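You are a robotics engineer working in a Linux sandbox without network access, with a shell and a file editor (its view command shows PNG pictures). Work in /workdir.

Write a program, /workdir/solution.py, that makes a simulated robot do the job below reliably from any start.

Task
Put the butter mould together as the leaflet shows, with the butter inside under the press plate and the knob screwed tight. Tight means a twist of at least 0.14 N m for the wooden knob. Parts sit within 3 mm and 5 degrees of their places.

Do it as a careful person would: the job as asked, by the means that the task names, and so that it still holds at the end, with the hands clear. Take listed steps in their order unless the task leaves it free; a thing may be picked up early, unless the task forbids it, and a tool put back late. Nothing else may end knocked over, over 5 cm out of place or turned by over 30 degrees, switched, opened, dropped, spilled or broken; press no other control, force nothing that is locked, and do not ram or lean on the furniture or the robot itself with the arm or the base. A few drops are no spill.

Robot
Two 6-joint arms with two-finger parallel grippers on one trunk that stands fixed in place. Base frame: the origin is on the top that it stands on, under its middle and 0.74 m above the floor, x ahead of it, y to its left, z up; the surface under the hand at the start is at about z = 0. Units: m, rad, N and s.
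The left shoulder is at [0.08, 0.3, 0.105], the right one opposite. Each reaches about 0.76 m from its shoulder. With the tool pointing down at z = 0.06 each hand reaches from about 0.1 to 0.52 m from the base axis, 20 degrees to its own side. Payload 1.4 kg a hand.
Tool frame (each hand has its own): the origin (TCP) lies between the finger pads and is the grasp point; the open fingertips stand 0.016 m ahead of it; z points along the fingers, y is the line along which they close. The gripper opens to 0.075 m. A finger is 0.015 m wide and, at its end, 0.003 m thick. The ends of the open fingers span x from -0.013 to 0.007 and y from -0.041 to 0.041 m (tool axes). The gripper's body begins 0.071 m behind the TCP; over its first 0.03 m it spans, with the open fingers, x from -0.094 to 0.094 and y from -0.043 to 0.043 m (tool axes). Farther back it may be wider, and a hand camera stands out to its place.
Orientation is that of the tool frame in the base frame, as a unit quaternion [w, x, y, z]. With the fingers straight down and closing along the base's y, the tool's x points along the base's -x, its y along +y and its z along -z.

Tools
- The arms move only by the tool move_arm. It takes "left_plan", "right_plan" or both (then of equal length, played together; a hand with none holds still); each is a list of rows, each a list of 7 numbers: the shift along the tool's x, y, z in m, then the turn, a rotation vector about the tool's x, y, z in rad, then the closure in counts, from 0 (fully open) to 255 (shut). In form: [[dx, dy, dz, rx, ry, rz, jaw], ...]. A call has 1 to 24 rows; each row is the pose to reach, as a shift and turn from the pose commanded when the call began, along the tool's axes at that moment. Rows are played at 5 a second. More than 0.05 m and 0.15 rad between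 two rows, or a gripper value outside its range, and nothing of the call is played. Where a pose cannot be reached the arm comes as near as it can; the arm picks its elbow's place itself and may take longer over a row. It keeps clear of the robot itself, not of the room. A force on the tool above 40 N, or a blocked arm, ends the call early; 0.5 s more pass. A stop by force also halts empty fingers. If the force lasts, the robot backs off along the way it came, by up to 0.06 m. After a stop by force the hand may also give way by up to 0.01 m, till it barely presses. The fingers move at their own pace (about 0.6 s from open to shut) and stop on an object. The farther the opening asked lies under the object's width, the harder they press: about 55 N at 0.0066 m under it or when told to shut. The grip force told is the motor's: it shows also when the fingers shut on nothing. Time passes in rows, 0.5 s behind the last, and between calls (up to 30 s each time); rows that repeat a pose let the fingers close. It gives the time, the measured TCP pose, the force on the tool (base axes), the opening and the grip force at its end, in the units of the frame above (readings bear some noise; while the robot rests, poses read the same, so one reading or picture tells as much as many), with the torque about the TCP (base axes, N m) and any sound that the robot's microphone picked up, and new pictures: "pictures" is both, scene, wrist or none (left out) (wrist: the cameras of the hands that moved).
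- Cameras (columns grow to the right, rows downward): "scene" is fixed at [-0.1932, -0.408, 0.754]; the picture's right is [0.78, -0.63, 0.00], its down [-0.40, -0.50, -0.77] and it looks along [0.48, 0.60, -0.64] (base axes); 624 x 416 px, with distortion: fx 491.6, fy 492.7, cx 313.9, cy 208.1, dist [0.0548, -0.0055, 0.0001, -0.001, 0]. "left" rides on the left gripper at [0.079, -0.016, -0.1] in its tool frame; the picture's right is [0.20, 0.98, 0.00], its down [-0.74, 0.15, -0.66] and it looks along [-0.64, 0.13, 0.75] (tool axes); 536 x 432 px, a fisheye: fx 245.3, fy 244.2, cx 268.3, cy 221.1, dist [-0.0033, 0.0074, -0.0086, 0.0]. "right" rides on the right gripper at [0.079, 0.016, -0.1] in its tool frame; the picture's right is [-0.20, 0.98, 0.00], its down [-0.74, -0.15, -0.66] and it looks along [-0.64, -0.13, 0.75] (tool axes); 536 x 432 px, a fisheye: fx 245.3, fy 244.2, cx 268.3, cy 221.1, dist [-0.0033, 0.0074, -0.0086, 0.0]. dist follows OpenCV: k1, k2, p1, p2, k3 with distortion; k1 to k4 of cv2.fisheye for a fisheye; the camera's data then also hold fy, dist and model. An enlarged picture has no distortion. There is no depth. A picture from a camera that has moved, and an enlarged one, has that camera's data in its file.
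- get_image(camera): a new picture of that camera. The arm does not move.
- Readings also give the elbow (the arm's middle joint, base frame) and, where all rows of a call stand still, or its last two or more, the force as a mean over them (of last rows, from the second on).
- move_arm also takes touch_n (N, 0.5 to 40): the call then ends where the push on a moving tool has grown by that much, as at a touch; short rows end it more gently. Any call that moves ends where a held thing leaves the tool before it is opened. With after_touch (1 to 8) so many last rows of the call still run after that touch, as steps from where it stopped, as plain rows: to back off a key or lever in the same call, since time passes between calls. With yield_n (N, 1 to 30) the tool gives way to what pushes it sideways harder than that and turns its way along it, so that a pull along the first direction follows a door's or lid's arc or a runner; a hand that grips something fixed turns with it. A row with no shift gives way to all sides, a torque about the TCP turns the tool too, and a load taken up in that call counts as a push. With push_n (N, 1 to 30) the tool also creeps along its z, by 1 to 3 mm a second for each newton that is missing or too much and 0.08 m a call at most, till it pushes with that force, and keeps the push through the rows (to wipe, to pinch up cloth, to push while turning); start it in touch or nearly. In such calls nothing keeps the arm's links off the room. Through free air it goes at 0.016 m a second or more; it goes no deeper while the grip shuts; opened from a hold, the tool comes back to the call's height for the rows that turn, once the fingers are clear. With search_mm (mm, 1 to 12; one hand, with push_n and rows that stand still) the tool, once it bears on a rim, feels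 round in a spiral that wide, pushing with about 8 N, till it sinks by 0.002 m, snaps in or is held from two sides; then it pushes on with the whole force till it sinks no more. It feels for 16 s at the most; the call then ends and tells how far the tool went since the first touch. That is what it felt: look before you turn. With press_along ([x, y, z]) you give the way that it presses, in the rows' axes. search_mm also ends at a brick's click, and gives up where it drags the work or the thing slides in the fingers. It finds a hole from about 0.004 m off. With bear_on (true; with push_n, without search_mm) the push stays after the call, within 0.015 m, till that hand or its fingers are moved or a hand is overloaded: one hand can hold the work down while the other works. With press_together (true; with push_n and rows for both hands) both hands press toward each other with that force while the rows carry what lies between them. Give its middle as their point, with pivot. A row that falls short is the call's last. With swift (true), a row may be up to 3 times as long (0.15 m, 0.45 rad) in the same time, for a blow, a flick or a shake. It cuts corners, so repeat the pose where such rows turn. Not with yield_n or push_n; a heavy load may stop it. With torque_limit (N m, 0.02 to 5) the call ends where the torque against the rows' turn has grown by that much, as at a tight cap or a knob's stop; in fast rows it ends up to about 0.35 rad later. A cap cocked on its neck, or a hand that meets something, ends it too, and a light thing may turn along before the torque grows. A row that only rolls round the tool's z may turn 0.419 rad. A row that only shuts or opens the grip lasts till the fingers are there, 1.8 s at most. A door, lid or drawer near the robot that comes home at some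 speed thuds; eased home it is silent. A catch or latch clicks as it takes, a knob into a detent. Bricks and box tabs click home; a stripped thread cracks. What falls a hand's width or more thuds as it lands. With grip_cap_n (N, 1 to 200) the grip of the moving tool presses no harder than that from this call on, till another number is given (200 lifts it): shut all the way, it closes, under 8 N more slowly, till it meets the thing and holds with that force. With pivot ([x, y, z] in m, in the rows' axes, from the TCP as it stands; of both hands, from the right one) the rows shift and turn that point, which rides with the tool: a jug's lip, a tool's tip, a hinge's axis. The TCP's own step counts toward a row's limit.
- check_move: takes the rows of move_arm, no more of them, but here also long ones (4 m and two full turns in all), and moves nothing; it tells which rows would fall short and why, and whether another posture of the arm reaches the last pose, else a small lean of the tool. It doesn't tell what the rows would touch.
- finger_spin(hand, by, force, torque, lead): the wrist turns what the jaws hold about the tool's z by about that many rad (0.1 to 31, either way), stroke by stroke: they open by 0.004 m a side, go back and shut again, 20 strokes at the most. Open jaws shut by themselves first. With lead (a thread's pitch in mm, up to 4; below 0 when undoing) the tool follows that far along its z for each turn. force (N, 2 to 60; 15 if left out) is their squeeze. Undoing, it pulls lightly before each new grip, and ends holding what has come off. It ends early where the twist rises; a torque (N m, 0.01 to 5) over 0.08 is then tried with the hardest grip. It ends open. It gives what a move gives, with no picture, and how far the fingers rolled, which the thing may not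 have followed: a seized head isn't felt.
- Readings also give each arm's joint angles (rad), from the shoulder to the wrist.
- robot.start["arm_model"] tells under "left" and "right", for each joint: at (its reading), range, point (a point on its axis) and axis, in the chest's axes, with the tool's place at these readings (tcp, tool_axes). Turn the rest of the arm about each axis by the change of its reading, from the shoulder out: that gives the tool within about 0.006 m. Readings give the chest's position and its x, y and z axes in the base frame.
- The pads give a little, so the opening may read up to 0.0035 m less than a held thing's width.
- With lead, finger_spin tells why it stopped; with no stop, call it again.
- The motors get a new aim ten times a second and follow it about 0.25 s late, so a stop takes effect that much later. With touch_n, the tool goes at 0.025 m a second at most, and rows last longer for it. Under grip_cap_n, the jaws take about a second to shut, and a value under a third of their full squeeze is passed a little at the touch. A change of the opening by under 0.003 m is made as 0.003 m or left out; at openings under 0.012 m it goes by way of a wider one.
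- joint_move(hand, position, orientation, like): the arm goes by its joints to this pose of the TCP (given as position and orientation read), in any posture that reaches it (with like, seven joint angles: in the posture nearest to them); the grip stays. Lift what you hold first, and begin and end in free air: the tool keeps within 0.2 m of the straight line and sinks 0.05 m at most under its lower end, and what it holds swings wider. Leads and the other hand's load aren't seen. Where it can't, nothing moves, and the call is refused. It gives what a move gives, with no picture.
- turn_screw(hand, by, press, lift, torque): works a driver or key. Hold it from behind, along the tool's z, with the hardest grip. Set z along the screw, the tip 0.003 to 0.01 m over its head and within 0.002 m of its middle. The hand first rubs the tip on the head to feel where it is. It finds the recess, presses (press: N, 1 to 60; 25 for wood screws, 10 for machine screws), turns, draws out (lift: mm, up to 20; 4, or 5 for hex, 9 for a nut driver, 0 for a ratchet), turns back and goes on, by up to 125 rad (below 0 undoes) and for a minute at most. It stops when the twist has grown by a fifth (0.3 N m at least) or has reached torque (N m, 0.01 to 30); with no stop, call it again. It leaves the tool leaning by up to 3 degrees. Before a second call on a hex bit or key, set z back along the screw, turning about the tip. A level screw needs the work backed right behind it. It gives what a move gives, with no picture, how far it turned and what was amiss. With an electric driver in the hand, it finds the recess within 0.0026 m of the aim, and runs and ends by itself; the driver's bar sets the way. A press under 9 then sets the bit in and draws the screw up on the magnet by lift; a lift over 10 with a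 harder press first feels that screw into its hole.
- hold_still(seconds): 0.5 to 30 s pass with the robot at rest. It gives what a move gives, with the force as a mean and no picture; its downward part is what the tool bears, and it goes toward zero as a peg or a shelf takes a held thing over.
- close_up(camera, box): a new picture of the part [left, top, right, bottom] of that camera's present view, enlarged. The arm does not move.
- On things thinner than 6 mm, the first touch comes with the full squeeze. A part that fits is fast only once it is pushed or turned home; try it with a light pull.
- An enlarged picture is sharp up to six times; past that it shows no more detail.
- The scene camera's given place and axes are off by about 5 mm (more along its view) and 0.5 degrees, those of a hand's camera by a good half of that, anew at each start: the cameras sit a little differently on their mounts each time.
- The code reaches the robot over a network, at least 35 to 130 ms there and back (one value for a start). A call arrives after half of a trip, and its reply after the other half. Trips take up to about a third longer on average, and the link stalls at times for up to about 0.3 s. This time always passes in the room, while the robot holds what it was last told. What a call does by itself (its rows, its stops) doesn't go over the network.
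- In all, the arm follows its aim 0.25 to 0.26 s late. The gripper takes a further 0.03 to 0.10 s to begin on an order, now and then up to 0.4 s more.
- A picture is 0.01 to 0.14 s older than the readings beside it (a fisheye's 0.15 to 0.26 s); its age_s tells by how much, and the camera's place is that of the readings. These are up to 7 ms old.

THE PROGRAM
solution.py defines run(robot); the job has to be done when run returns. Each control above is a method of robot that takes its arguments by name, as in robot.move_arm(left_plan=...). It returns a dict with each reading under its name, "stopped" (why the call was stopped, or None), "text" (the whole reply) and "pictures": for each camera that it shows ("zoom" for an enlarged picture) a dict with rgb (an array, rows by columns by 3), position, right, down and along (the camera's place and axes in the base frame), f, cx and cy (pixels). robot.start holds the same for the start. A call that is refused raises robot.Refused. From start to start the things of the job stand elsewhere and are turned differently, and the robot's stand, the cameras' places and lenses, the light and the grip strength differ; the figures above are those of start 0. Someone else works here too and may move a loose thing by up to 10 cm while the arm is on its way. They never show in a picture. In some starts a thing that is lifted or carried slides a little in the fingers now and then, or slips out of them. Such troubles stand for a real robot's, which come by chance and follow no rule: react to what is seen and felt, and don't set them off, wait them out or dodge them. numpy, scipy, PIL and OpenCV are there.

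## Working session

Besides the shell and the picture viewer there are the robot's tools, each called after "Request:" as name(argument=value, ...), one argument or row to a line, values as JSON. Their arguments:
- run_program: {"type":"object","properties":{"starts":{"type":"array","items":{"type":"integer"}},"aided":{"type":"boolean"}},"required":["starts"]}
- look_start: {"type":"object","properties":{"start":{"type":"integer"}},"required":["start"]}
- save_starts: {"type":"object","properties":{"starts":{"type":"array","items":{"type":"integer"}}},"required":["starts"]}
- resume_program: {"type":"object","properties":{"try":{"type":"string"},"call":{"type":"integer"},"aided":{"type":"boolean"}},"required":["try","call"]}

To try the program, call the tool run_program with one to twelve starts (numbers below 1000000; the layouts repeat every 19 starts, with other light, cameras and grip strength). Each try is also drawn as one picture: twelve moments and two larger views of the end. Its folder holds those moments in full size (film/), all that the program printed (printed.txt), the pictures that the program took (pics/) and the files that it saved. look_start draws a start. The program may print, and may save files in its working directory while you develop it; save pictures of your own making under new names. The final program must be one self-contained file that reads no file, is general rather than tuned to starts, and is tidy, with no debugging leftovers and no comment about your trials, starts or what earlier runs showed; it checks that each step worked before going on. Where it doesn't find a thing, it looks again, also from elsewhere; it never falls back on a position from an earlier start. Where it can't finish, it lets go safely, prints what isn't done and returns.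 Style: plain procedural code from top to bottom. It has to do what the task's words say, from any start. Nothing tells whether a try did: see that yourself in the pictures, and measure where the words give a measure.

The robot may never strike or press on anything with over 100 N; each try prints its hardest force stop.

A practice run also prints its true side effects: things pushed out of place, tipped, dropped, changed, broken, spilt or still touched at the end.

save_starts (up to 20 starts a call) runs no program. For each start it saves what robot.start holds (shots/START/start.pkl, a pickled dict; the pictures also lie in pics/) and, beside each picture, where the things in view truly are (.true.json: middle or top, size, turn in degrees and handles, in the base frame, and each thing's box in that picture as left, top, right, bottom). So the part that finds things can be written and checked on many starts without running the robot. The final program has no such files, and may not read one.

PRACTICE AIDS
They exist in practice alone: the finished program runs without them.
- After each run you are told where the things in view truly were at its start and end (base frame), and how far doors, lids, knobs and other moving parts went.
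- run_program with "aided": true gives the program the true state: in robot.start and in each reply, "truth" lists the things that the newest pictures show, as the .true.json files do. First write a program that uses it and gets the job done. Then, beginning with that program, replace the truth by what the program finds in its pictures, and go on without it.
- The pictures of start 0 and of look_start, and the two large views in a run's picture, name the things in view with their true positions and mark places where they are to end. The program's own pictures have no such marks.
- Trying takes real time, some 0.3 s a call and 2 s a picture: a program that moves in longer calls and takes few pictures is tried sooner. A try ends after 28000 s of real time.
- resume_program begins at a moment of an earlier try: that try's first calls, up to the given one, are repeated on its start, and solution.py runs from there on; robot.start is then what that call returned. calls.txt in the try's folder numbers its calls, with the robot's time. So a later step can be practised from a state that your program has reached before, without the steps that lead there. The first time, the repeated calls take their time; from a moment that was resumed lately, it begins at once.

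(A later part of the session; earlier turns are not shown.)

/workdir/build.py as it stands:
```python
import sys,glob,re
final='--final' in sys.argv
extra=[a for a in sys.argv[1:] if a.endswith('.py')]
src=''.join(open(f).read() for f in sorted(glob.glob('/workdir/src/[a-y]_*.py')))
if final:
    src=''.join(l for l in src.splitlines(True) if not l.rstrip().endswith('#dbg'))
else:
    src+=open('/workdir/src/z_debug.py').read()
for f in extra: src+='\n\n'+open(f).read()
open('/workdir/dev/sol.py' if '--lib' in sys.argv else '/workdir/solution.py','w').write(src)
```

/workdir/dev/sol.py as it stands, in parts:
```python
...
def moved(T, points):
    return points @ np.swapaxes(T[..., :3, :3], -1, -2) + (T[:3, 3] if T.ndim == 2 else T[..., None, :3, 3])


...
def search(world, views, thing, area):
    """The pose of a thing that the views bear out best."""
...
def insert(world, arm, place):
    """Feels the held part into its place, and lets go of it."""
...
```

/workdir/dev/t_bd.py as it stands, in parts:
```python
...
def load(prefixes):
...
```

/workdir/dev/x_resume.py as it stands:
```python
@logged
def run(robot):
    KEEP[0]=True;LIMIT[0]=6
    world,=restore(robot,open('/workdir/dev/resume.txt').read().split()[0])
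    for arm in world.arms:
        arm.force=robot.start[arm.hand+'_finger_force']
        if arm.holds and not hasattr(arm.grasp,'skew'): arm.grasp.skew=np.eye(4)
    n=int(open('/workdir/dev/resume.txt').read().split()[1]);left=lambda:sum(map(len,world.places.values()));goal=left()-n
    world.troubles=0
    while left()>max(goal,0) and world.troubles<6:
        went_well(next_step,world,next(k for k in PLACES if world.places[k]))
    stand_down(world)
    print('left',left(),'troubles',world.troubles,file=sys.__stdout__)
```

```bash
cd /workdir/dev; cat > t_seek2.py <<'E'
import sys;sys.path.insert(0,'/workdir/dev')
import sol,glob,io,contextlib
from sol import *
class U(pickle.Unpickler):
    def find_class(s,m,n): return getattr(sol,n) if m in('<run_path>','__main__') else super().find_class(m,n)
sol.true_near=sol.keep_seek=lambda *a:None
for f in sorted(sum([glob.glob('../runs/%s*/k*seek*'%p) for p in sys.argv[2].split(',')],[]))[int(sys.argv[1])::2]:
    world,views,thing,area,T0,alltr=U(open(f,'rb')).load()
    L=[t for tr in alltr[-8:] for t in tr if thing.kind in t['name'] and 'holder' not in t['name'] and 'dish' not in t['name']]
    t0=time.time()
    with contextlib.redirect_stdout(io.StringIO()): r=search(world,views,thing,area)
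    def err(T): return min([np.linalg.norm(moved(T,thing.shape['middle'])-t['centre'])*1e3 for t in L]+[999])
    print(f[8:-9],thing.kind,len(views),'old %.0f new %.0f'%(err(T0),err(r.pose)),'score %.2f m %.2f'%(r.score,r.match),'moved %.0f'%(1e3*np.linalg.norm(moved(T0,thing.shape['middle'])-moved(r.pose,thing.shape['middle']))),'%.0fs'%(time.time()-t0),flush=True)
E
export OMP_NUM_THREADS=1 OPENBLAS_NUM_THREADS=1; (timeout 560 python3 t_seek2.py 0 087 > o1.txt 2>&1 &) ; timeout 560 python3 t_seek2.py 1 087 > o2.txt 2>&1; sleep 5; sort o1.txt o2.txt
```

```text
087_start0/k013 side 3 old 1 new 1 score 0.63 m 0.64 moved 0 41s
087_start0/k014 side 3 old 0 new 0 score 0.63 m 0.66 moved 0 70s
087_start0/k065 plate 3 old 2 new 2 score 0.66 m 0.67 moved 0 25s
087_start0/k066 plate 3 old 2 new 2 score 0.71 m 0.75 moved 0 44s
087_start0/k071 plate 3 old 1 new 1 score 0.76 m 0.76 moved 0 27s
087_start0/k072 plate 3 old 1 new 1 score 0.75 m 0.78 moved 0 41s
087_start1/k004 side 3 old 1 new 1 score 0.68 m 0.70 moved 0 46s
087_start1/k005 side 3 old 1 new 1 score 0.70 m 0.71 moved 0 78s
087_start1/k029 end 3 old 2 new 2 score 0.58 m 0.57 moved 0 22s
087_start1/k030 end 3 old 1 new 1 score 0.59 m 0.61 moved 0 27s
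087_start1/k042 end 3 old 3 new 3 score 0.64 m 0.61 moved 1 21s
087_start1/k043 end 3 old 1 new 1 score 0.60 m 0.59 moved 0 20s
087_start1/k065 butter 3 old 5 new 5 score 0.63 m 0.65 moved 0 27s
087_start1/k066 butter 3 old 5 new 5 score 0.52 m 0.54 moved 0 38s
087_start2/k011 side 3 old 2 new 2 score 0.52 m 0.51 moved 0 45s
087_start2/k012 side 3 old 1 new 1 score 0.57 m 0.57 moved 0 58s
087_start2/k022 end 3 old 2 new 2 score 0.59 m 0.58 moved 0 17s
087_start2/k023 end 3 old 1 new 1 score 0.74 m 0.73 moved 0 30s
087_start2/k037 end 3 old 171 new 174 score 0.29 m 0.36 moved 11 12s
087_start2/k038 end 3 old 175 new 166 score 0.42 m 0.50 moved 13 39s
087_start2/k040 end 3 old 1 new 1 score 0.46 m 0.50 moved 1 12s
087_start2/k041 end 3 old 2 new 2 score 0.52 m 0.53 moved 0 27s
087_start2/k057 clamp 3 old 2 new 2 score 0.42 m 0.44 moved 0 23s
087_start2/k058 clamp 3 old 2 new 2 score 0.51 m 0.56 moved 0 29s
087_start2/k080 plate 3 old 1 new 1 score 0.64 m 0.66 moved 0 19s
087_start2/k081 plate 3 old 1 new 1 score 0.70 m 0.75 moved 0 26s
087_start2/k091 knob 3 old 2 new 2 score 0.45 m 0.42 moved 0 10s
087_start2/k092 knob 3 old 2 new 2 score 0.54 m 0.54 moved 0 13s
087_start2/k097 knob 3 old 2 new 2 score 0.57 m 0.53 moved 0 11s
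087_start2/k098 knob 3 old 1 new 1 score 0.61 m 0.61 moved 0 16s
087_start3/k015 side 3 old 2 new 2 score 0.62 m 0.65 moved 0 35s
087_start3/k034 end 3 old 3 new 3 score 0.70 m 0.68 moved 0 19s
087_start3/k039 end 3 old 1 new 1 score 0.68 m 0.64 moved 0 18s
087_start3/k063 clamp 3 old 5 new 4 score 0.28 m 0.32 moved 0 29s
087_start3/k065 clamp 16 old 2 new 1 score 0.45 m 0.45 moved 0 50s
```

```bash
cd /workdir/dev; export OMP_NUM_THREADS=1 OPENBLAS_NUM_THREADS=1; sed -e "s#sorted(sum(\[glob.glob('../runs/%s\*/k\*seek\*'%p) for p in sys.argv\[2\].split(',')\],\[\]))#sorted(glob.glob(sys.argv[2]))#" t_seek2.py > t_seek3.py; (timeout 300 python3 t_seek3.py 0 '../runs/087_start3/k07[34]_seek.pkl' > o1.txt 2>&1 &) ; timeout 300 python3 t_seek3.py 1 '../runs/087_start3/k07[34]_seek.pkl' > o2.txt 2>&1; sleep 30; cat o1.txt o2.txt; cd ..; echo "087_start3/trouble358 1" > dev/resume.txt; python3 build.py dev/x_resume.py
```

```text
087_start3/k074 clamp 3 old 1 new 174 score 0.10 m 0.14 moved 173 22s
```

Request:
resume_program(
  try="087_start3",
  call=358,
  aided=true,
)

```text
start 3: the program ran to its end; ended at 1192 s after 131 calls; force stops 0; side effects: none; picture: runs/088_start3/film.png
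truly, at the start (base frame, m): mould base middle [0.348, 0.376, 0.011], turned 175.0 degrees; mould side middle [0.262, 0.634, 0.045], turned 76.0 degrees; mould end middle [0.504, 0.566, 0.04], turned -100.0 degrees; mould clamp middle [0.347, 0.233, 0.02], turned 22.0 degrees; mould side middle [0.32, 0.62, 0.045], turned 76.0 degrees; mould end middle [0.494, 0.507, 0.04], turned -100.0 degrees; mould clamp middle [0.259, 0.198, 0.02], turned -132.0 degrees; butter block middle [0.401, 0.013, 0.029], turned -78.0 degrees; press plate middle [0.178, 0.024, 0.016], turned -8.0 degrees; wooden knob middle [0.512, 0.278, 0.019], turned -9.0 degrees; leaflet middle [0.657, 0.238, 0.133], turned -88.0 degrees; end holder middle [0.499, 0.537, 0.012], turned -100.0 degrees; butter dish middle [0.401, 0.013, 0.005], turned -78.0 degrees; side holder middle [0.291, 0.627, 0.012], turned -104.0 degrees
truly, at the end (base frame, m): mould base middle [0.348, 0.376, 0.011], turned 175.0 degrees; mould side middle [0.351, 0.411, 0.047], turned 175.0 degrees; mould end middle [0.282, 0.382, 0.052], turned -5.0 degrees; mould clamp middle [0.263, 0.384, 0.072], turned 175.0 degrees; mould side middle [0.345, 0.341, 0.047], turned -5.0 degrees; mould end middle [0.414, 0.37, 0.052], turned -5.0 degrees; mould clamp middle [0.433, 0.368, 0.072], turned 175.0 degrees; butter block middle [0.401, 0.013, 0.029], turned -78.0 degrees; wooden knob middle [0.512, 0.278, 0.019], turned -9.0 degrees; side holder middle [0.291, 0.627, 0.012], turned -104.0 degrees; end holder middle [0.499, 0.537, 0.012], turned -100.0 degrees
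left 3 troubles 0
```

```bash
cd /workdir; cat dev/o1.txt; d=$(ls -d runs/* | tail -1); echo $d; grep -a "SEEK\|Trouble\|INSPECT\|pick\|refit" $d/full.txt | cut -c1-200
```

```text
087_start3/k073 clamp 16 old 1 new 2 score 0.40 m 0.41 moved 182 80s
runs/088_start3
SEEK clamp 3 0.32 (0.34) [261.  198.4   3.1] [ 0. -1.  0.] ('err', array([-0.1, -0.5, -3.3]), 'tilt', 90, 'vs 88')
SEEK clamp 3 0.28 (0.30) [261.  199.1   5. ] [0. 1. 0.] ('err', array([-0.2,  0.1, -1.4]), 'tilt', 90, 'vs 88')
SEEK clamp 16 0.46 (0.45) [259.9 198.7   6.4] [-0. -1. -0.] ('err', array([-1.3, -0.1, -0.6]), 'tilt', 90, 'vs 90')
SEEK clamp 3 0.37 (0.39) [260.2 198.7   6.8] [ 0.   1.  -0.1] ('err', array([-1. , -0.2, -1.3]), 'tilt', 90, 'vs 93')
pick clamp left pitch 0.0 width 0.04 handover
  refit clamp 0.41 0.35 313 [ 1.2  1.7  1.3  2.5  0.  -1. ]
  refit clamp 0.41 0.35 332 [ 0.8 -0.7 -0.  -2.   0.2  0.6]
  load 0.48  [-2.1  0.   0.4  1.   1.8  0.1]  refit clamp 0.48 0.32 218 [-1.4 -1.7 -0.5 -1.7  0.1  0.2]
  refit clamp 0.49 0.28 222 [-1.1  0.3 -0.1 -0.2  0.4  0. ]
  refit clamp 0.46 0.28 194 [ 0.7 -0.7 -1.1  0.3 -0.1  0.1]
pick clamp left pitch 0.2 width 0.014 
  refit clamp 0.45 0.13 321 [-3.4  0.3 -3.1 -0.   0.5  0.1]
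  refit clamp 0.47 0.13 322 [ 0.1 -0.3  0.2  0.  -0.   0.1]
  refit clamp 0.46 0.16 327 [-0.3 -0.2  0.3  0.   0.1 -0. ]
INSPECT clamp 0.56 273 0.1 [ 0.2  0.1 -0.2 -0.2  0.3  0.1] [('true 0', 0)]
```

```bash
cd /workdir; python3 build.py --final; python3 dev/lint.py solution.py; awk 'length>120' solution.py | wc -l; grep -n "dbg\|pickle\|print(" solution.py; cp solution.py final_v2.py; cp -r src src_ctx13; wc -l solution.py; cat dev/lint.py
```

```text
dups ['x']
unused ['run']
long []
0
1905:        print(f'Trouble: {trouble}.')
1946:    print('Not done: ' + ', '.join(undone) if undone else 'The mould is together and the knob is tight.')
1946 solution.py
import ast,sys,collections,builtins
src=open(sys.argv[1]).read();t=ast.parse(src)
top=collections.Counter()
for n in t.body:
    if isinstance(n,(ast.FunctionDef,ast.ClassDef)): top[n.name]+=1
    elif isinstance(n,(ast.Import,ast.ImportFrom)):
        for a in n.names: top[(a.asname or a.name)]+=1
    else:
        for m in ast.walk(n):
            if isinstance(m,ast.Name) and isinstance(m.ctx,ast.Store): top[m.id]+=1
print('dups',[k for k,v in top.items() if v>1])
funcs={n.name for n in t.body if isinstance(n,ast.FunctionDef)}
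used=collections.Counter(m.id for m in ast.walk(t) if isinstance(m,ast.Name) and isinstance(m.ctx,ast.Load))
print('unused',[k for k in top if not used[k]])
for n in t.body:
    if isinstance(n,ast.FunctionDef):
        loc={m.id for m in ast.walk(n) if isinstance(m,ast.Name) and isinstance(m.ctx,ast.Store)}|{m.arg for m in ast.walk(n) if isinstance(m,ast.arg)}|{m.name for m in ast.walk(n) if isinstance(m,(ast.FunctionDef,ast.ExceptHandler)) and m is not n}
        if loc&funcs: print('shadow',n.name,loc&funcs)
        ld={m.id for m in ast.walk(n) if isinstance(m,ast.Name) and isinstance(m.ctx,ast.Load)}
        un=[k for k in ld if k not in loc and k not in top and not hasattr(builtins,k)]
        if un: print('undefined',n.name,un)
        un=[k for k in loc if k and k not in ld and k!='_']
        if un: print('unused local',n.name,un)
print('long',[i+1 for i,l in enumerate(src.splitlines()) if len(l)>130][:40])
```

Request:
run_program(
  starts=[104,105,106,107,108,109,110,111,112,113,114,115],
)

```text
start 104: the program ran to its end; ended at 823 s after 430 calls; force stops 0; side effects: none; picture: runs/089_start104/film.png
truly, at the start (base frame, m): mould base middle [0.324, 0.031, 0.011], turned 82.0 degrees; mould side middle [0.217, 0.332, 0.045], turned 72.0 degrees; mould end middle [0.486, 0.261, 0.04], turned -90.0 degrees; mould clamp middle [0.256, -0.185, 0.02], turned -37.0 degrees; mould side middle [0.274, 0.313, 0.045], turned 72.0 degrees; mould end middle [0.485, 0.201, 0.04], turned -90.0 degrees; mould clamp middle [0.455, -0.034, 0.02], turned -174.0 degrees; butter block middle [0.418, -0.208, 0.029], turned -103.0 degrees; press plate middle [0.298, -0.361, 0.016], turned -12.0 degrees; wooden knob middle [0.413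, -0.392, 0.019], turned 143.0 degrees; butter dish middle [0.418, -0.208, 0.005], turned -103.0 degrees; end holder middle [0.486, 0.231, 0.012], turned -90.0 degrees; side holder middle [0.245, 0.322, 0.012], turned -108.0 degrees; leaflet middle [0.623, -0.07, 0.133], turned -95.0 degrees; scrubbing brush middle [0.71, 0.473, 0.042], turned -96.0 degrees
truly, at the end (base frame, m): mould base middle [0.324, 0.031, 0.011], turned 81.0 degrees; mould side middle [0.359, 0.027, 0.047], turned 81.0 degrees; mould end middle [0.314, -0.034, 0.052], turned -99.0 degrees; mould clamp middle [0.337, 0.116, 0.072], turned 81.0 degrees; mould side middle [0.29, 0.037, 0.047], turned -99.0 degrees; mould end middle [0.334, 0.098, 0.052], turned -98.0 degrees; mould clamp middle [0.311, -0.052, 0.072], turned 81.0 degrees; butter block middle [0.325, 0.031, 0.047], turned -98.0 degrees; press plate middle [0.324, 0.031, 0.088], turned 81.0 degrees; wooden knob middle [0.324, 0.031, 0.111], turned -135.0 degrees; side holder middle [0.245, 0.323, 0.012], turned -108.0 degrees; butter dish middle [0.418, -0.208, 0.005], turned -103.0 degrees; end holder middle [0.486, 0.231, 0.012], turned -90.0 degrees
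Trouble: a move was stopped: the arm would meet the robot.
The mould is together and the knob is tight.

start 105: the program ran to its end; ended at 747 s after 389 calls; force stops 0; side effects: none; picture: runs/089_start105/film.png
truly, at the start (base frame, m): mould base middle [0.266, 0.067, 0.011], turned 14.0 degrees; mould side middle [0.25, 0.369, 0.045], turned 63.0 degrees; mould end middle [0.484, 0.37, 0.04], turned -86.0 degrees; mould clamp middle [0.149, -0.099, 0.02], turned -109.0 degrees; mould side middle [0.303, 0.342, 0.045], turned 63.0 degrees; mould end middle [0.487, 0.31, 0.04], turned -86.0 degrees; mould clamp middle [0.439, -0.298, 0.02], turned 78.0 degrees; butter block middle [0.384, -0.13, 0.029], turned -88.0 degrees; press plate middle [0.234, -0.313, 0.016], turned -18.0 degrees; wooden knob middle [0.176, -0.198, 0.019], turned -140.0 degrees; end holder middle [0.485, 0.34, 0.012], turned -86.0 degrees; side holder middle [0.277, 0.355, 0.012], turned -117.0 degrees; butter dish middle [0.384, -0.13, 0.005], turned -88.0 degrees; leaflet middle [0.662, 0.102, 0.133], turned -87.0 degrees; scrubbing brush middle [0.71, 0.573, 0.042], turned -96.0 degrees
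truly, at the end (base frame, m): mould base middle [0.267, 0.067, 0.011], turned 14.0 degrees; mould side middle [0.259, 0.101, 0.047], turned -166.0 degrees; mould end middle [0.332, 0.083, 0.052], turned -167.0 degrees; mould clamp middle [0.184, 0.047, 0.072], turned -166.0 degrees; mould side middle [0.275, 0.033, 0.047], turned 14.0 degrees; mould end middle [0.202, 0.051, 0.052], turned -166.0 degrees; mould clamp middle [0.35, 0.087, 0.072], turned -166.0 degrees; press plate middle [0.266, 0.067, 0.088], turned 13.0 degrees; wooden knob middle [0.266, 0.067, 0.111], turned 15.0 degrees; side holder middle [0.277, 0.355, 0.012], turned -117.0 degrees; end holder middle [0.485, 0.34, 0.012], turned -86.0 degrees; butter dish middle [0.384, -0.13, 0.005], turned -88.0 degrees
The mould is together and the knob is tight.

start 106: the program ran to its end; ended at 859 s after 439 calls; force stops 0; side effects: none; picture: runs/089_start106/film.png
truly, at the start (base frame, m): mould base middle [0.224, 0.227, 0.011], turned -108.0 degrees; mould side middle [0.229, 0.582, 0.045], turned 77.0 degrees; mould end middle [0.423, 0.473, 0.04], turned -52.0 degrees; mould clamp middle [0.424, 0.263, 0.02], turned -87.0 degrees; mould side middle [0.288, 0.568, 0.045], turned 77.0 degrees; mould end middle [0.46, 0.426, 0.04], turned -52.0 degrees; mould clamp middle [0.214, -0.072, 0.02], turned 177.0 degrees; butter block middle [0.418, 0.019, 0.029], turned -93.0 degrees; press plate middle [0.326, -0.144, 0.016], turned 19.0 degrees; wooden knob middle [0.449, -0.15, 0.019], turned -153.0 degrees; end holder middle [0.442, 0.449, 0.012], turned -52.0 degrees; leaflet middle [0.635, 0.223, 0.133], turned -90.0 degrees; butter dish middle [0.418, 0.019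, 0.005], turned -93.0 degrees; side holder middle [0.258, 0.575, 0.012], turned -103.0 degrees
truly, at the end (base frame, m): mould base middle [0.224, 0.227, 0.011], turned -108.0 degrees; mould side middle [0.191, 0.238, 0.047], turned -108.0 degrees; mould end middle [0.245, 0.291, 0.052], turned -108.0 degrees; mould clamp middle [0.197, 0.146, 0.072], turned -108.0 degrees; mould side middle [0.257, 0.216, 0.047], turned 72.0 degrees; mould end middle [0.203, 0.164, 0.052], turned -108.0 degrees; mould clamp middle [0.251, 0.308, 0.072], turned -108.0 degrees; butter block middle [0.223, 0.227, 0.047], turned -108.0 degrees; press plate middle [0.224, 0.228, 0.088], turned 71.0 degrees; wooden knob middle [0.224, 0.228, 0.111], turned -82.0 degrees; side holder middle [0.258, 0.575, 0.012], turned -103.0 degrees; end holder middle [0.442, 0.449, 0.012], turned -52.0 degrees
Trouble: the plate slipped out of the fingers.
The mould is together and the knob is tight.

start 107: the program ran to its end; ended at 816 s after 418 calls; force stops 0; side effects: none; picture: runs/089_start107/film.png
truly, at the start (base frame, m): mould base middle [0.302, 0.15, 0.011], turned -17.0 degrees; mould side middle [0.209, 0.387, 0.045], turned 116.0 degrees; mould end middle [0.448, 0.383, 0.04], turned -124.0 degrees; mould clamp middle [0.238, -0.182, 0.02], turned -126.0 degrees; mould side middle [0.263, 0.413, 0.045], turned 116.0 degrees; mould end middle [0.415, 0.334, 0.04], turned -124.0 degrees; mould clamp middle [0.352, -0.345, 0.02], turned 33.0 degrees; butter block middle [0.437, -0.082, 0.029], turned -63.0 degrees; press plate middle [0.472, -0.365, 0.016], turned -133.0 degrees; wooden knob middle [0.296, -0.047, 0.019], turned -130.0 degrees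; side holder middle [0.236, 0.4, 0.012], turned -64.0 degrees; butter dish middle [0.437, -0.082, 0.005], turned -63.0 degrees; end holder middle [0.431, 0.359, 0.012], turned -124.0 degrees
truly, at the end (base frame, m): mould base middle [0.302, 0.151, 0.011], turned -17.0 degrees; mould side middle [0.292, 0.117, 0.047], turned -17.0 degrees; mould end middle [0.239, 0.171, 0.052], turned 163.0 degrees; mould clamp middle [0.221, 0.176, 0.072], turned -17.0 degrees; mould side middle [0.313, 0.184, 0.047], turned 163.0 degrees; mould end middle [0.367, 0.131, 0.052], turned 163.0 degrees; mould clamp middle [0.384, 0.125, 0.072], turned 163.0 degrees; press plate middle [0.304, 0.15, 0.088], turned -17.0 degrees; wooden knob middle [0.304, 0.15, 0.111], turned 50.0 degrees; side holder middle [0.236, 0.4, 0.012], turned -64.0 degrees; end holder middle [0.432, 0.359, 0.012], turned -124.0 degrees
The mould is together and the knob is tight.

start 108: the program ran to its end; ended at 761 s after 389 calls; force stops 0; side effects: none; picture: runs/089_start108/film.png
truly, at the start (base frame, m): mould base middle [0.197, 0.01, 0.011], turned -96.0 degrees; mould side middle [0.264, 0.329, 0.045], turned 86.0 degrees; mould end middle [0.439, 0.272, 0.04], turned -81.0 degrees; mould clamp middle [0.245, -0.244, 0.02], turned 116.0 degrees; mould side middle [0.324, 0.325, 0.045], turned 86.0 degrees; mould end middle [0.449, 0.213, 0.04], turned -81.0 degrees; mould clamp middle [0.394, 0.006, 0.02], turned 78.0 degrees; butter block middle [0.432, -0.218, 0.029], turned -83.0 degrees; press plate middle [0.369, -0.408, 0.016], turned -125.0 degrees; wooden knob middle [0.523, -0.343, 0.019], turned 69.0 degrees; end holder middle [0.444, 0.243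, 0.012], turned -81.0 degrees; butter dish middle [0.432, -0.218, 0.005], turned -83.0 degrees; side holder middle [0.294, 0.327, 0.012], turned -94.0 degrees; scrubbing brush middle [0.71, 0.473, 0.042], turned -96.0 degrees; leaflet middle [0.659, 0.009, 0.133], turned -88.0 degrees
truly, at the end (base frame, m): mould base middle [0.197, 0.01, 0.011], turned -96.0 degrees; mould side middle [0.232, 0.006, 0.047], turned 83.0 degrees; mould end middle [0.189, -0.056, 0.052], turned -97.0 degrees; mould clamp middle [0.187, -0.075, 0.072], turned 83.0 degrees; mould side middle [0.162, 0.014, 0.047], turned -97.0 degrees; mould end middle [0.205, 0.077, 0.052], turned -97.0 degrees; mould clamp middle [0.207, 0.095, 0.072], turned 83.0 degrees; press plate middle [0.196, 0.011, 0.088], turned -96.0 degrees; wooden knob middle [0.196, 0.011, 0.111], turned -4.0 degrees; side holder middle [0.294, 0.327, 0.012], turned -94.0 degrees; end holder middle [0.444, 0.243, 0.012], turned -81.0 degrees; butter dish middle [0.432, -0.218, 0.005], turned -83.0 degrees
The mould is together and the knob is tight.

start 109: the program ran to its end; ended at 754 s after 394 calls; force stops 0; side effects: none; picture: runs/089_start109/film.png
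truly, at the start (base frame, m): mould base middle [0.236, 0.087, 0.011], turned -176.0 degrees; mould side middle [0.223, 0.303, 0.045], turned 121.0 degrees; mould end middle [0.441, 0.257, 0.04], turned -79.0 degrees; mould clamp middle [0.485, 0.053, 0.02], turned -170.0 degrees; mould side middle [0.274, 0.333, 0.045], turned 121.0 degrees; mould end middle [0.453, 0.198, 0.04], turned -79.0 degrees; mould clamp middle [0.181, -0.14, 0.02], turned -82.0 degrees; butter block middle [0.47, -0.11, 0.029], turned -90.0 degrees; press plate middle [0.376, -0.323, 0.016], turned -40.0 degrees; wooden knob middle [0.622, -0.159, 0.019], turned -86.0 degrees; end holder middle [0.447, 0.228, 0.012], turned -79.0 degrees; side holder middle [0.248, 0.318, 0.012], turned -59.0 degrees; butter dish middle [0.47, -0.11, 0.005], turned -90.0 degrees; leaflet middle [0.664, 0.13, 0.133], turned -84.0 degrees; scrubbing brush middle [0.71, 0.573, 0.042], turned -96.0 degrees
truly, at the end (base frame, m): mould base middle [0.236, 0.087, 0.011], turned -176.0 degrees; mould side middle [0.238, 0.052, 0.047], turned 4.0 degrees; mould end middle [0.303, 0.092, 0.052], turned -177.0 degrees; mould clamp middle [0.151, 0.082, 0.072], turned -176.0 degrees; mould side middle [0.234, 0.122, 0.047], turned -176.0 degrees; mould end middle [0.169, 0.083, 0.052], turned -177.0 degrees; mould clamp middle [0.321, 0.092, 0.072], turned 4.0 degrees; press plate middle [0.235, 0.088, 0.088], turned 4.0 degrees; wooden knob middle [0.235, 0.088, 0.111], turned -25.0 degrees; side holder middle [0.248, 0.318, 0.012], turned -59.0 degrees; end holder middle [0.447, 0.228, 0.012], turned -79.0 degrees
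The mould is together and the knob is tight.

start 110: the program ran to its end; ended at 843 s after 428 calls; force stops 0; side effects: none; picture: runs/089_start110/film.png
truly, at the start (base frame, m): mould base middle [0.255, 0.279, 0.011], turned -18.0 degrees; mould side middle [0.302, 0.549, 0.045], turned 97.0 degrees; mould end middle [0.471, 0.397, 0.04], turned -55.0 degrees; mould clamp middle [0.347, 0.122, 0.02], turned 70.0 degrees; mould side middle [0.362, 0.557, 0.045], turned 97.0 degrees; mould end middle [0.505, 0.348, 0.04], turned -55.0 degrees; mould clamp middle [0.335, 0.047, 0.02], turned -112.0 degrees; butter block middle [0.474, 0.012, 0.029], turned -93.0 degrees; press plate middle [0.436, -0.186, 0.016], turned 77.0 degrees; wooden knob middle [0.241, -0.126, 0.019], turned 15.0 degrees; end holder middle [0.488, 0.372, 0.012], turned -55.0 degrees; leaflet middle [0.674, 0.249, 0.133], turned -89.0 degrees; side holder middle [0.332, 0.553, 0.012], turned -83.0 degrees; butter dish middle [0.474, 0.012, 0.005], turned -93.0 degrees
truly, at the end (base frame, m): mould base middle [0.255, 0.279, 0.011], turned -18.0 degrees; mould side middle [0.265, 0.312, 0.047], turned 162.0 degrees; mould end middle [0.191, 0.299, 0.052], turned -18.0 degrees; mould clamp middle [0.336, 0.253, 0.072], turned 162.0 degrees; mould side middle [0.244, 0.245, 0.047], turned -18.0 degrees; mould end middle [0.318, 0.259, 0.052], turned -17.0 degrees; mould clamp middle [0.173, 0.305, 0.072], turned -18.0 degrees; butter block middle [0.254, 0.278, 0.047], turned -17.0 degrees; press plate middle [0.254, 0.279, 0.088], turned 162.0 degrees; wooden knob middle [0.254, 0.279, 0.111], turned -161.0 degrees; side holder middle [0.332, 0.553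, 0.012], turned -83.0 degrees; end holder middle [0.488, 0.373, 0.012], turned -55.0 degrees
The mould is together and the knob is tight.

start 111: the program ran to its end; ended at 1020 s after 217 calls; force stops 0; side effects: none; picture: runs/089_start111/film.png
truly, at the start (base frame, m): mould base middle [0.247, -0.079, 0.011], turned -178.0 degrees; mould side middle [0.193, 0.179, 0.045], turned 79.0 degrees; mould end middle [0.386, 0.151, 0.04], turned -81.0 degrees; mould clamp middle [0.296, -0.544, 0.02], turned -43.0 degrees; mould side middle [0.251, 0.168, 0.045], turned 79.0 degrees; mould end middle [0.396, 0.092, 0.04], turned -81.0 degrees; mould clamp middle [0.193, -0.224, 0.02], turned 3.0 degrees; butter block middle [0.396, -0.386, 0.029], turned -79.0 degrees; press plate middle [0.175, -0.451, 0.016], turned 102.0 degrees; wooden knob middle [0.424, -0.201, 0.019], turned 40.0 degrees; butter dish middle [0.396, -0.386, 0.005], turned -79.0 degrees; end holder middle [0.391, 0.122, 0.012], turned -81.0 degrees; side holder middle [0.222, 0.174, 0.012], turned -101.0 degrees; scrubbing brush middle [0.71, 0.373, 0.042], turned -96.0 degrees; leaflet middle [0.645, -0.061, 0.133], turned -92.0 degrees
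truly, at the end (base frame, m): mould base middle [0.247, -0.079, 0.011], turned -178.0 degrees; mould side middle [0.189, 0.18, 0.045], turned 79.0 degrees; mould end middle [0.386, 0.151, 0.04], turned -81.0 degrees; mould clamp middle [0.296, -0.544, 0.02], turned -43.0 degrees; mould side middle [0.228, 0.169, 0.043], turned 79.0 degrees; mould end middle [0.396, 0.092, 0.04], turned -81.0 degrees; mould clamp middle [0.193, -0.224, 0.02], turned 3.0 degrees; butter block middle [0.396, -0.386, 0.029], turned -79.0 degrees; press plate middle [0.175, -0.451, 0.016], turned 102.0 degrees; wooden knob middle [0.424, -0.201, 0.019], turned 40.0 degrees; butter dish middle [0.396, -0.386, 0.005], turned -79.0 degrees; side holder middle [0.222, 0.174, 0.012], turned -101.0 degrees; end holder middle [0.391, 0.122, 0.012], turned -81.0 degrees
Trouble: the side slipped out of the fingers.
Trouble: neither hand can get at the side.
Trouble: neither hand can get at the side.
Trouble: neither hand can get at the side.
Trouble: neither hand can get at the side.
Trouble: neither hand can get at the side.
Trouble: neither hand can get at the side.
Trouble: neither hand can get at the side.
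Trouble: neither hand can get at the side.
Trouble: neither hand can get at the side.
Trouble: neither hand can get at the side.
Trouble: the side could not be put in.
Not done: side (2), end (2), clamp (2), butter (1), plate (1), knob (1)

start 112: the program ran to its end; ended at 1016 s after 495 calls; force stops 0; side effects: none; picture: runs/089_start112/film.png
truly, at the start (base frame, m): mould base middle [0.3, 0.012, 0.011], turned -156.0 degrees; mould side middle [0.231, 0.3, 0.045], turned 114.0 degrees; mould end middle [0.452, 0.262, 0.04], turned -84.0 degrees; mould clamp middle [0.193, -0.159, 0.02], turned -81.0 degrees; mould side middle [0.286, 0.324, 0.045], turned 114.0 degrees; mould end middle [0.458, 0.202, 0.04], turned -84.0 degrees; mould clamp middle [0.191, -0.422, 0.02], turned 88.0 degrees; butter block middle [0.458, -0.221, 0.029], turned -90.0 degrees; press plate middle [0.477, -0.381, 0.016], turned -20.0 degrees; wooden knob middle [0.291, -0.146, 0.019], turned 57.0 degrees; end holder middle [0.455, 0.232, 0.012], turned -84.0 degrees; butter dish middle [0.458, -0.221, 0.005], turned -90.0 degrees; side holder middle [0.259, 0.312, 0.012], turned -66.0 degrees; leaflet middle [0.667, -0.058, 0.133], turned -94.0 degrees; scrubbing brush middle [0.71, 0.473, 0.042], turned -96.0 degrees
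truly, at the end (base frame, m): mould base middle [0.3, 0.012, 0.011], turned -156.0 degrees; mould side middle [0.314, -0.019, 0.047], turned 24.0 degrees; mould end middle [0.361, 0.04, 0.052], turned -156.0 degrees; mould clamp middle [0.222, -0.023, 0.072], turned 24.0 degrees; mould side middle [0.285, 0.044, 0.047], turned -156.0 degrees; mould end middle [0.239, -0.015, 0.052], turned -156.0 degrees; mould clamp middle [0.378, 0.048, 0.072], turned -156.0 degrees; butter block middle [0.3, 0.013, 0.047], turned -156.0 degrees; press plate middle [0.301, 0.012, 0.088], turned 24.0 degrees; wooden knob middle [0.301, 0.012, 0.111], turned 106.0 degrees; side holder middle [0.259, 0.312, 0.012], turned -66.0 degrees; end holder middle [0.455, 0.232, 0.012], turned -84.0 degrees; butter dish middle [0.458, -0.221, 0.005], turned -90.0 degrees
Trouble: the side slipped out of the fingers.
The mould is together and the knob is tight.

start 113: the program ran to its end; ended at 833 s after 433 calls; force stops 0; side effects: none; picture: runs/089_start113/film.png
truly, at the start (base frame, m): mould base middle [0.221, 0.122, 0.011], turned 178.0 degrees; mould side middle [0.222, 0.458, 0.045], turned 83.0 degrees; mould end middle [0.443, 0.473, 0.04], turned -94.0 degrees; mould clamp middle [0.231, -0.015, 0.02], turned -89.0 degrees; mould side middle [0.282, 0.451, 0.045], turned 83.0 degrees; mould end middle [0.44, 0.413, 0.04], turned -94.0 degrees; mould clamp middle [0.515, -0.086, 0.02], turned -176.0 degrees; butter block middle [0.426, -0.033, 0.029], turned -86.0 degrees; press plate middle [0.267, -0.14, 0.016], turned -128.0 degrees; wooden knob middle [0.57, -0.161, 0.019], turned -100.0 degrees; side holder middle [0.252, 0.455, 0.012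], turned -97.0 degrees; butter dish middle [0.426, -0.033, 0.005], turned -86.0 degrees; end holder middle [0.441, 0.443, 0.012], turned -94.0 degrees
truly, at the end (base frame, m): mould base middle [0.221, 0.122, 0.011], turned 178.0 degrees; mould side middle [0.221, 0.157, 0.047], turned 178.0 degrees; mould end middle [0.153, 0.124, 0.052], turned 178.0 degrees; mould clamp middle [0.306, 0.119, 0.072], turned 178.0 degrees; mould side middle [0.219, 0.087, 0.047], turned -2.0 degrees; mould end middle [0.286, 0.12, 0.052], turned 178.0 degrees; mould clamp middle [0.135, 0.125, 0.072], turned 178.0 degrees; press plate middle [0.219, 0.121, 0.088], turned -3.0 degrees; wooden knob middle [0.219, 0.121, 0.111], turned -52.0 degrees; side holder middle [0.252, 0.455, 0.012], turned -97.0 degrees; end holder middle [0.441, 0.443, 0.012], turned -94.0 degrees
The mould is together and the knob is tight.

start 114: the program ran to its end; ended at 1049 s after 499 calls; force stops 0; side effects: none; picture: runs/089_start114/film.png
truly, at the start (base frame, m): mould base middle [0.387, 0.336, 0.011], turned 26.0 degrees; mould side middle [0.215, 0.617, 0.045], turned 66.0 degrees; mould end middle [0.447, 0.556, 0.04], turned -102.0 degrees; mould clamp middle [0.165, 0.265, 0.02], turned -169.0 degrees; mould side middle [0.269, 0.592, 0.045], turned 66.0 degrees; mould end middle [0.435, 0.497, 0.04], turned -102.0 degrees; mould clamp middle [0.536, -0.099, 0.02], turned -16.0 degrees; butter block middle [0.44, 0.036, 0.029], turned -90.0 degrees; press plate middle [0.373, -0.167, 0.016], turned 59.0 degrees; wooden knob middle [0.139, -0.062, 0.019], turned -21.0 degrees; leaflet middle [0.644, 0.272, 0.133], turned -88.0 degrees; end holder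 middle [0.441, 0.526, 0.012], turned -102.0 degrees; butter dish middle [0.44, 0.036, 0.005], turned -90.0 degrees; side holder middle [0.242, 0.605, 0.012], turned -114.0 degrees
truly, at the end (base frame, m): mould base middle [0.387, 0.336, 0.011], turned 26.0 degrees; mould side middle [0.372, 0.367, 0.047], turned -154.0 degrees; mould end middle [0.327, 0.306, 0.052], turned -154.0 degrees; mould clamp middle [0.311, 0.299, 0.072], turned 26.0 degrees; mould side middle [0.403, 0.305, 0.047], turned 26.0 degrees; mould end middle [0.447, 0.365, 0.052], turned -154.0 degrees; mould clamp middle [0.465, 0.374, 0.072], turned 26.0 degrees; press plate middle [0.387, 0.335, 0.088], turned 26.0 degrees; wooden knob middle [0.387, 0.335, 0.111], turned 5.0 degrees; side holder middle [0.242, 0.605, 0.012], turned -114.0 degrees; end holder middle [0.441, 0.526, 0.012], turned -101.0 degrees
Trouble: a move was stopped: the arm would meet the robot.
Trouble: a move was stopped: the arm would meet the robot.
Trouble: the plate is not where it was.
The mould is together and the knob is tight.

start 115: the program ran to its end; ended at 769 s after 407 calls; force stops 0; side effects: none; picture: runs/089_start115/film.png
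truly, at the start (base frame, m): mould base middle [0.296, 0.056, 0.011], turned -70.0 degrees; mould side middle [0.192, 0.408, 0.045], turned 111.0 degrees; mould end middle [0.397, 0.32, 0.04], turned -57.0 degrees; mould clamp middle [0.444, 0.106, 0.02], turned -3.0 degrees; mould side middle [0.248, 0.43, 0.045], turned 111.0 degrees; mould end middle [0.429, 0.27, 0.04], turned -57.0 degrees; mould clamp middle [0.109, -0.09, 0.02], turned -102.0 degrees; butter block middle [0.469, -0.092, 0.029], turned -87.0 degrees; press plate middle [0.289, -0.313, 0.016], turned 14.0 degrees; wooden knob middle [0.471, -0.313, 0.019], turned -165.0 degrees; side holder middle [0.22, 0.419, 0.012], turned -69.0 degrees; butter dish middle [0.469, -0.092, 0.005], turned -87.0 degrees; end holder middle [0.413, 0.295, 0.012], turned -57.0 degrees; leaflet middle [0.651, 0.055, 0.133], turned -94.0 degrees; scrubbing brush middle [0.71, 0.573, 0.042], turned -96.0 degrees
truly, at the end (base frame, m): mould base middle [0.296, 0.056, 0.011], turned -70.0 degrees; mould side middle [0.329, 0.068, 0.047], turned 109.0 degrees; mould end middle [0.319, -0.006, 0.052], turned -70.0 degrees; mould clamp middle [0.268, 0.137, 0.072], turned 109.0 degrees; mould side middle [0.263, 0.045, 0.047], turned -70.0 degrees; mould end middle [0.274, 0.119, 0.052], turned -70.0 degrees; mould clamp middle [0.325, -0.024, 0.072], turned 110.0 degrees; butter block middle [0.297, 0.055, 0.047], turned -70.0 degrees; press plate middle [0.297, 0.055, 0.088], turned 109.0 degrees; wooden knob middle [0.297, 0.055, 0.111], turned -120.0 degrees; side holder middle [0.22, 0.419, 0.012], turned -69.0 degrees; end holder middle [0.413, 0.295, 0.012], turned -57.0 degrees
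The mould is together and the knob is tight.
```

View /workdir/runs/089_start111/film.png

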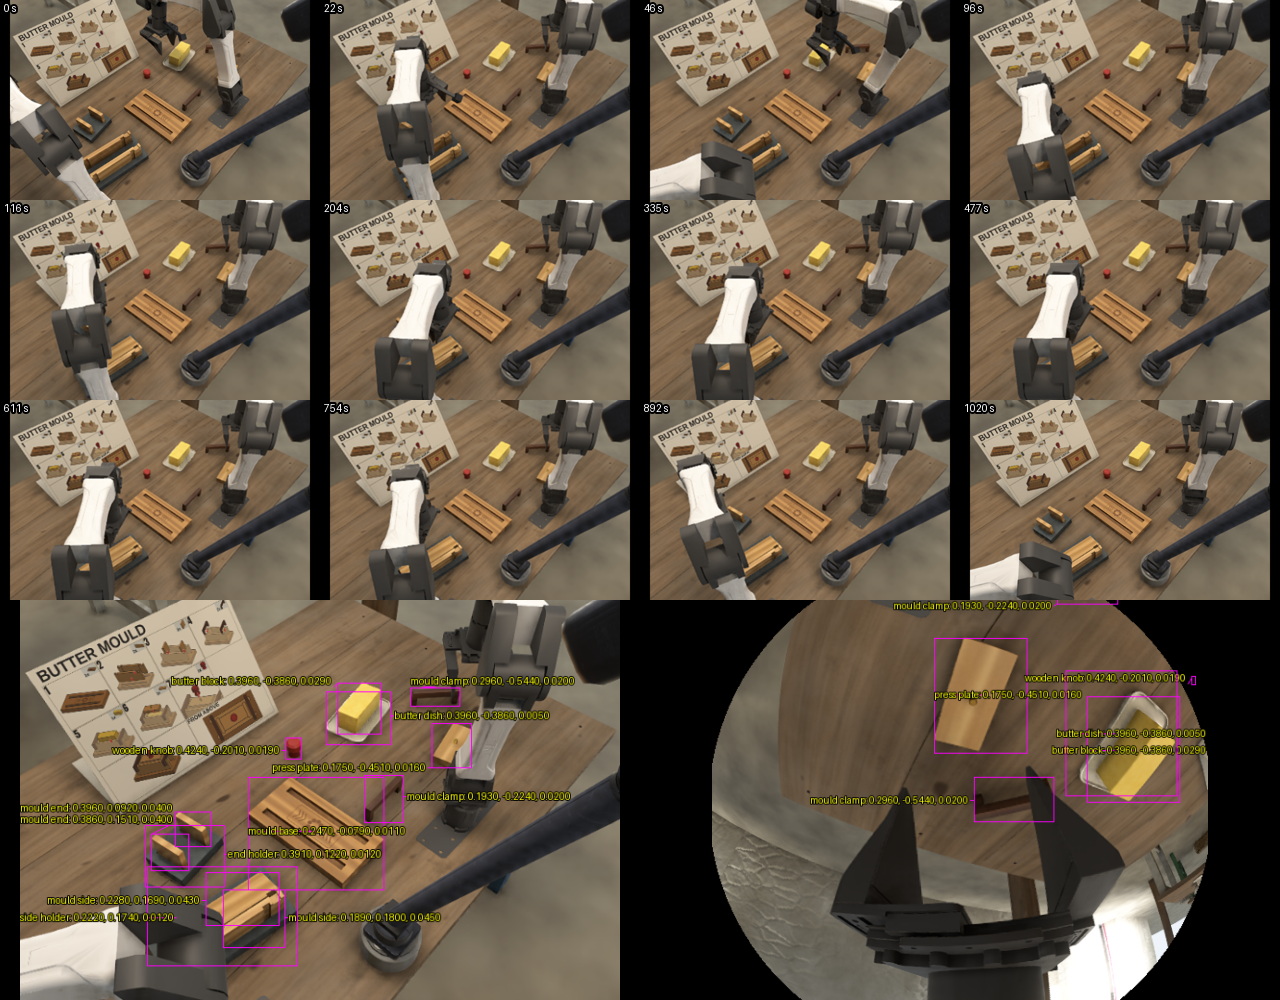

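```bash
cd /workdir; ls runs/089_start111/pics | tail -30; cut -c1-150 runs/089_start111/calls.txt | sed -n 30,90p
```

```text
221_left.json
221_left.png
222_zoom.json
222_zoom.png
225_left.json
225_left.png
226_zoom.json
226_zoom.png
228_left.json
228_left.png
229_zoom.json
229_zoom.png
232_left.json
232_left.png
234_left.json
234_left.png
237_left.json
237_left.png
240_left.json
240_left.png
241_zoom.json
241_zoom.png
243_left.json
243_left.png
244_zoom.json
244_zoom.png
246_left.json
246_left.png
247_zoom.json
247_zoom.png
30 47.9 s get_image
31 51.1 s move_arm
32 51.1 s get_image
33 55.0 s move_arm
34 55.1 s get_image
35 60.1 s move_arm
36 95.5 s move_arm
37 99.3 s move_arm
38 99.4 s get_image
39 99.5 s close_up
40 102.2 s move_arm
41 102.3 s get_image
42 102.4 s close_up
43 103.7 s move_arm
44 104.8 s move_arm
45 106.4 s move_arm
46 107.7 s move_arm
47 109.1 s move_arm
48 111.4 s move_arm
49 111.4 s get_image
50 115.9 s move_arm
51 116.2 s get_image
52 120.6 s move_arm
53 120.7 s get_image
54 156.0 s move_arm
55 159.0 s move_arm
56 159.1 s get_image
57 159.2 s close_up
58 163.6 s move_arm
59 163.7 s get_image
60 163.7 s close_up
61 168.2 s move_arm
62 168.2 s get_image
63 168.3 s close_up
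64 203.7 s move_arm
65 206.7 s move_arm
66 206.7 s get_image
67 211.2 s move_arm
68 211.2 s get_image
69 213.8 s move_arm
70 213.9 s get_image
71 245.5 s move_arm
72 248.5 s move_arm
73 248.5 s get_image
74 248.6 s close_up
75 253.0 s move_arm
76 253.1 s get_image
77 253.1 s close_up
78 255.8 s move_arm
79 255.8 s get_image
80 255.9 s close_up
81 291.3 s move_arm
82 294.3 s move_arm
83 294.3 s get_image
84 298.7 s move_arm
85 298.8 s get_image
86 303.4 s move_arm
87 303.4 s get_image
88 335.0 s move_arm
89 338.0 s move_arm
90 338.1 s get_image
```

```bash
cd /workdir; cat mont.py; python3 - <<'E'
import cv2,numpy as np,glob
fs=['runs/089_start111/pics/%s.png'%n for n in ('240_left','241_zoom','243_left','244_zoom','246_left','247_zoom')]
ims=[cv2.resize(cv2.imread(f),(536,432)) for f in fs]
cv2.imwrite('pics/a.png',np.vstack([np.hstack(ims[0::2]),np.hstack(ims[1::2])]))
E
```

```text
import sys,numpy as np
from PIL import Image
def mont(files,out,cols=2,scale=1.0):
    ims=[Image.open(f).convert('RGB') if isinstance(f,str) else Image.fromarray(f) for f in files]
    if scale!=1: ims=[i.resize((int(i.width*scale),int(i.height*scale)),Image.LANCZOS) for i in ims]
    w=max(i.width for i in ims);h=max(i.height for i in ims)
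    rows=(len(ims)+cols-1)//cols
    M=Image.new('RGB',(w*cols,h*rows))
    for k,i in enumerate(ims): M.paste(i,(w*(k%cols),h*(k//cols)))
    M.save(out)
if __name__=='__main__':
    mont(sys.argv[4:],sys.argv[1],int(sys.argv[2]),float(sys.argv[3]))
```

View /workdir/pics/a.png

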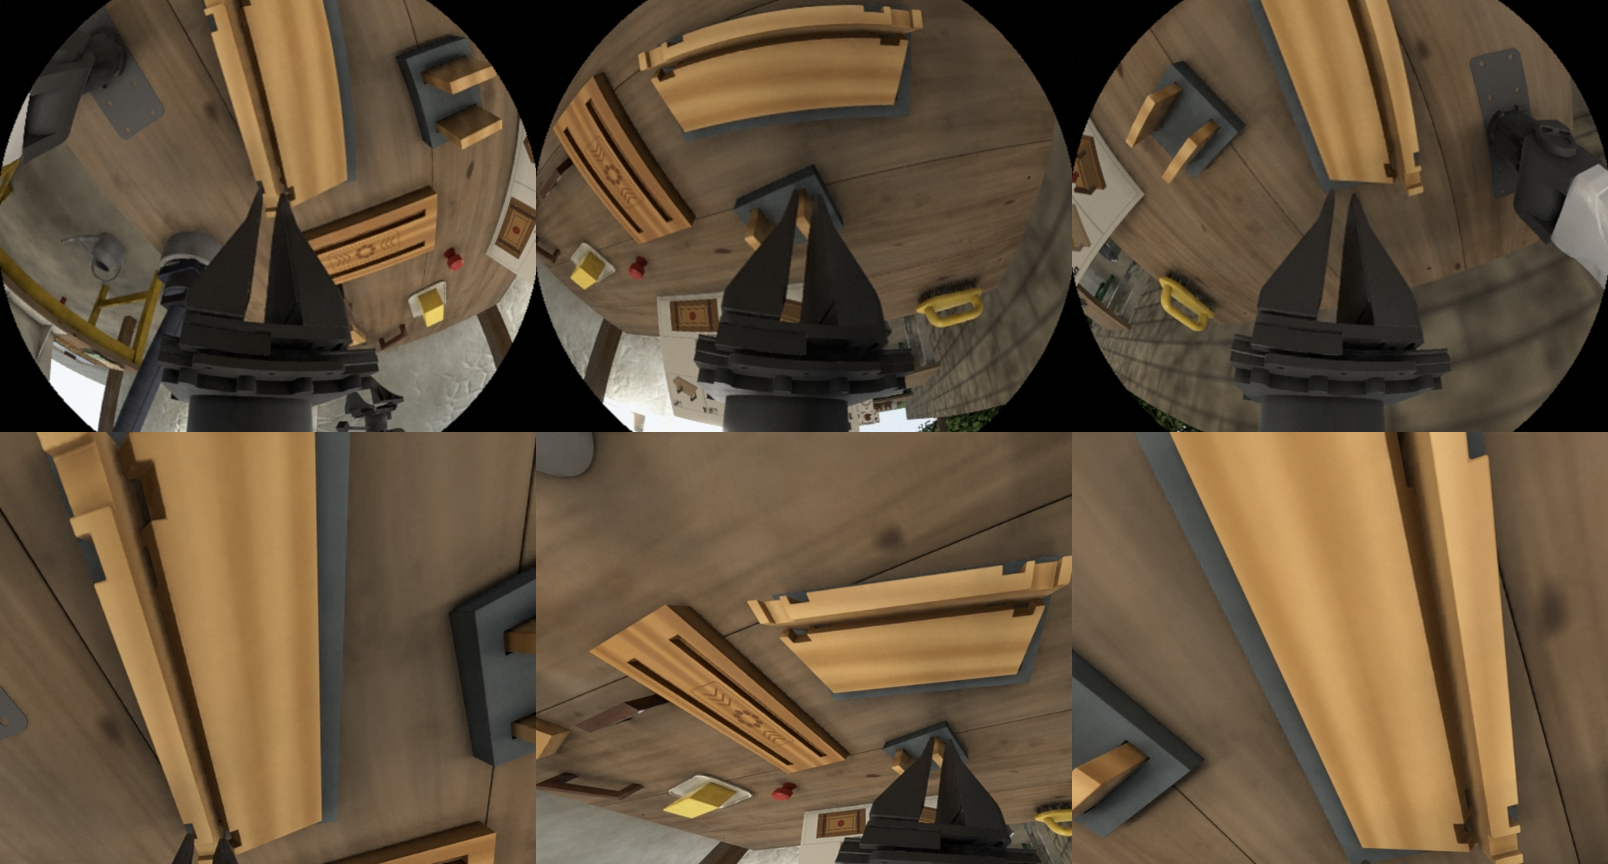

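```bash
cd /workdir; cat dev/x_stall.py; ls -t dev/*.py | head; ls runs/089_start111/pics | head -60 | tr '\n' ' '; cat runs/089_start111/pics/005_left.json 2>/dev/null | head -30; ls shots
```

```text
def run(robot):
    world,=restore(robot,'040_start36/clamp1')
    r=world.robot
    orig=robot.move_arm
    class R(Counted):
        def move_arm(s,**kw):
            c=robot.check_move(**{k:v for k,v in kw.items() if k.endswith('_plan')})
            print('CHECK',c['text'][:500])
            rep=robot.move_arm(**kw);print('MOVE',len(list(kw.values())[0]),np.array(list(kw.values())[0][-1])*1000,rep['stopped'],'|',' '.join(l for l in rep['text'].splitlines() if 'left_' not in l and 'chest' not in l)[:600]);return rep
    world.robot=R(robot,r.n)
    went_well(next_step,world,'clamp')
dev/t_seek3.py
dev/t_seek2.py
dev/sol.py
dev/x_chaos.py
dev/x_probe.py
dev/t_crowd.py
dev/t_self4.py
dev/x_self2.py
dev/t_bd6.py
dev/t_bd5.py
000_left.json 000_left.png 000_right.json 000_right.png 000_scene.json 000_scene.png 003_left.json 003_left.png 006_left.json 006_left.png 008_left.json 008_left.png 010_left.json 010_left.png 013_left.json 013_left.png 015_left.json 015_left.png 018_left.json 018_left.png 020_left.json 020_left.png 024_right.json 024_right.png 027_right.json 027_right.png 029_right.json 029_right.png 031_right.json 031_right.png 034_right.json 034_right.png 036_right.json 036_right.png 039_right.json 039_right.png 041_right.json 041_right.png 047_left.json 047_left.png 048_zoom.json 048_zoom.png 051_left.json 051_left.png 052_zoom.json 052_zoom.png 060_left.json 060_left.png 063_left.json 063_left.png 065_left.json 065_left.png 069_left.json 069_left.png 070_zoom.json 070_zoom.png 072_left.json 072_left.png 073_zoom.json 073_zoom.png 0
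1
10
11
12
13
14
15
16
17
18
19
2
20
21
22
23
24
25
26
27
28
29
3
30
31
32
33
34
35
36
37
4
5
6
7
8
9
```

Request:
save_starts(
  starts=[111],
)

```text
shots/111: start.pkl, pics/000_scene.true.json, pics/000_right.true.json, pics/000_left.true.json
```

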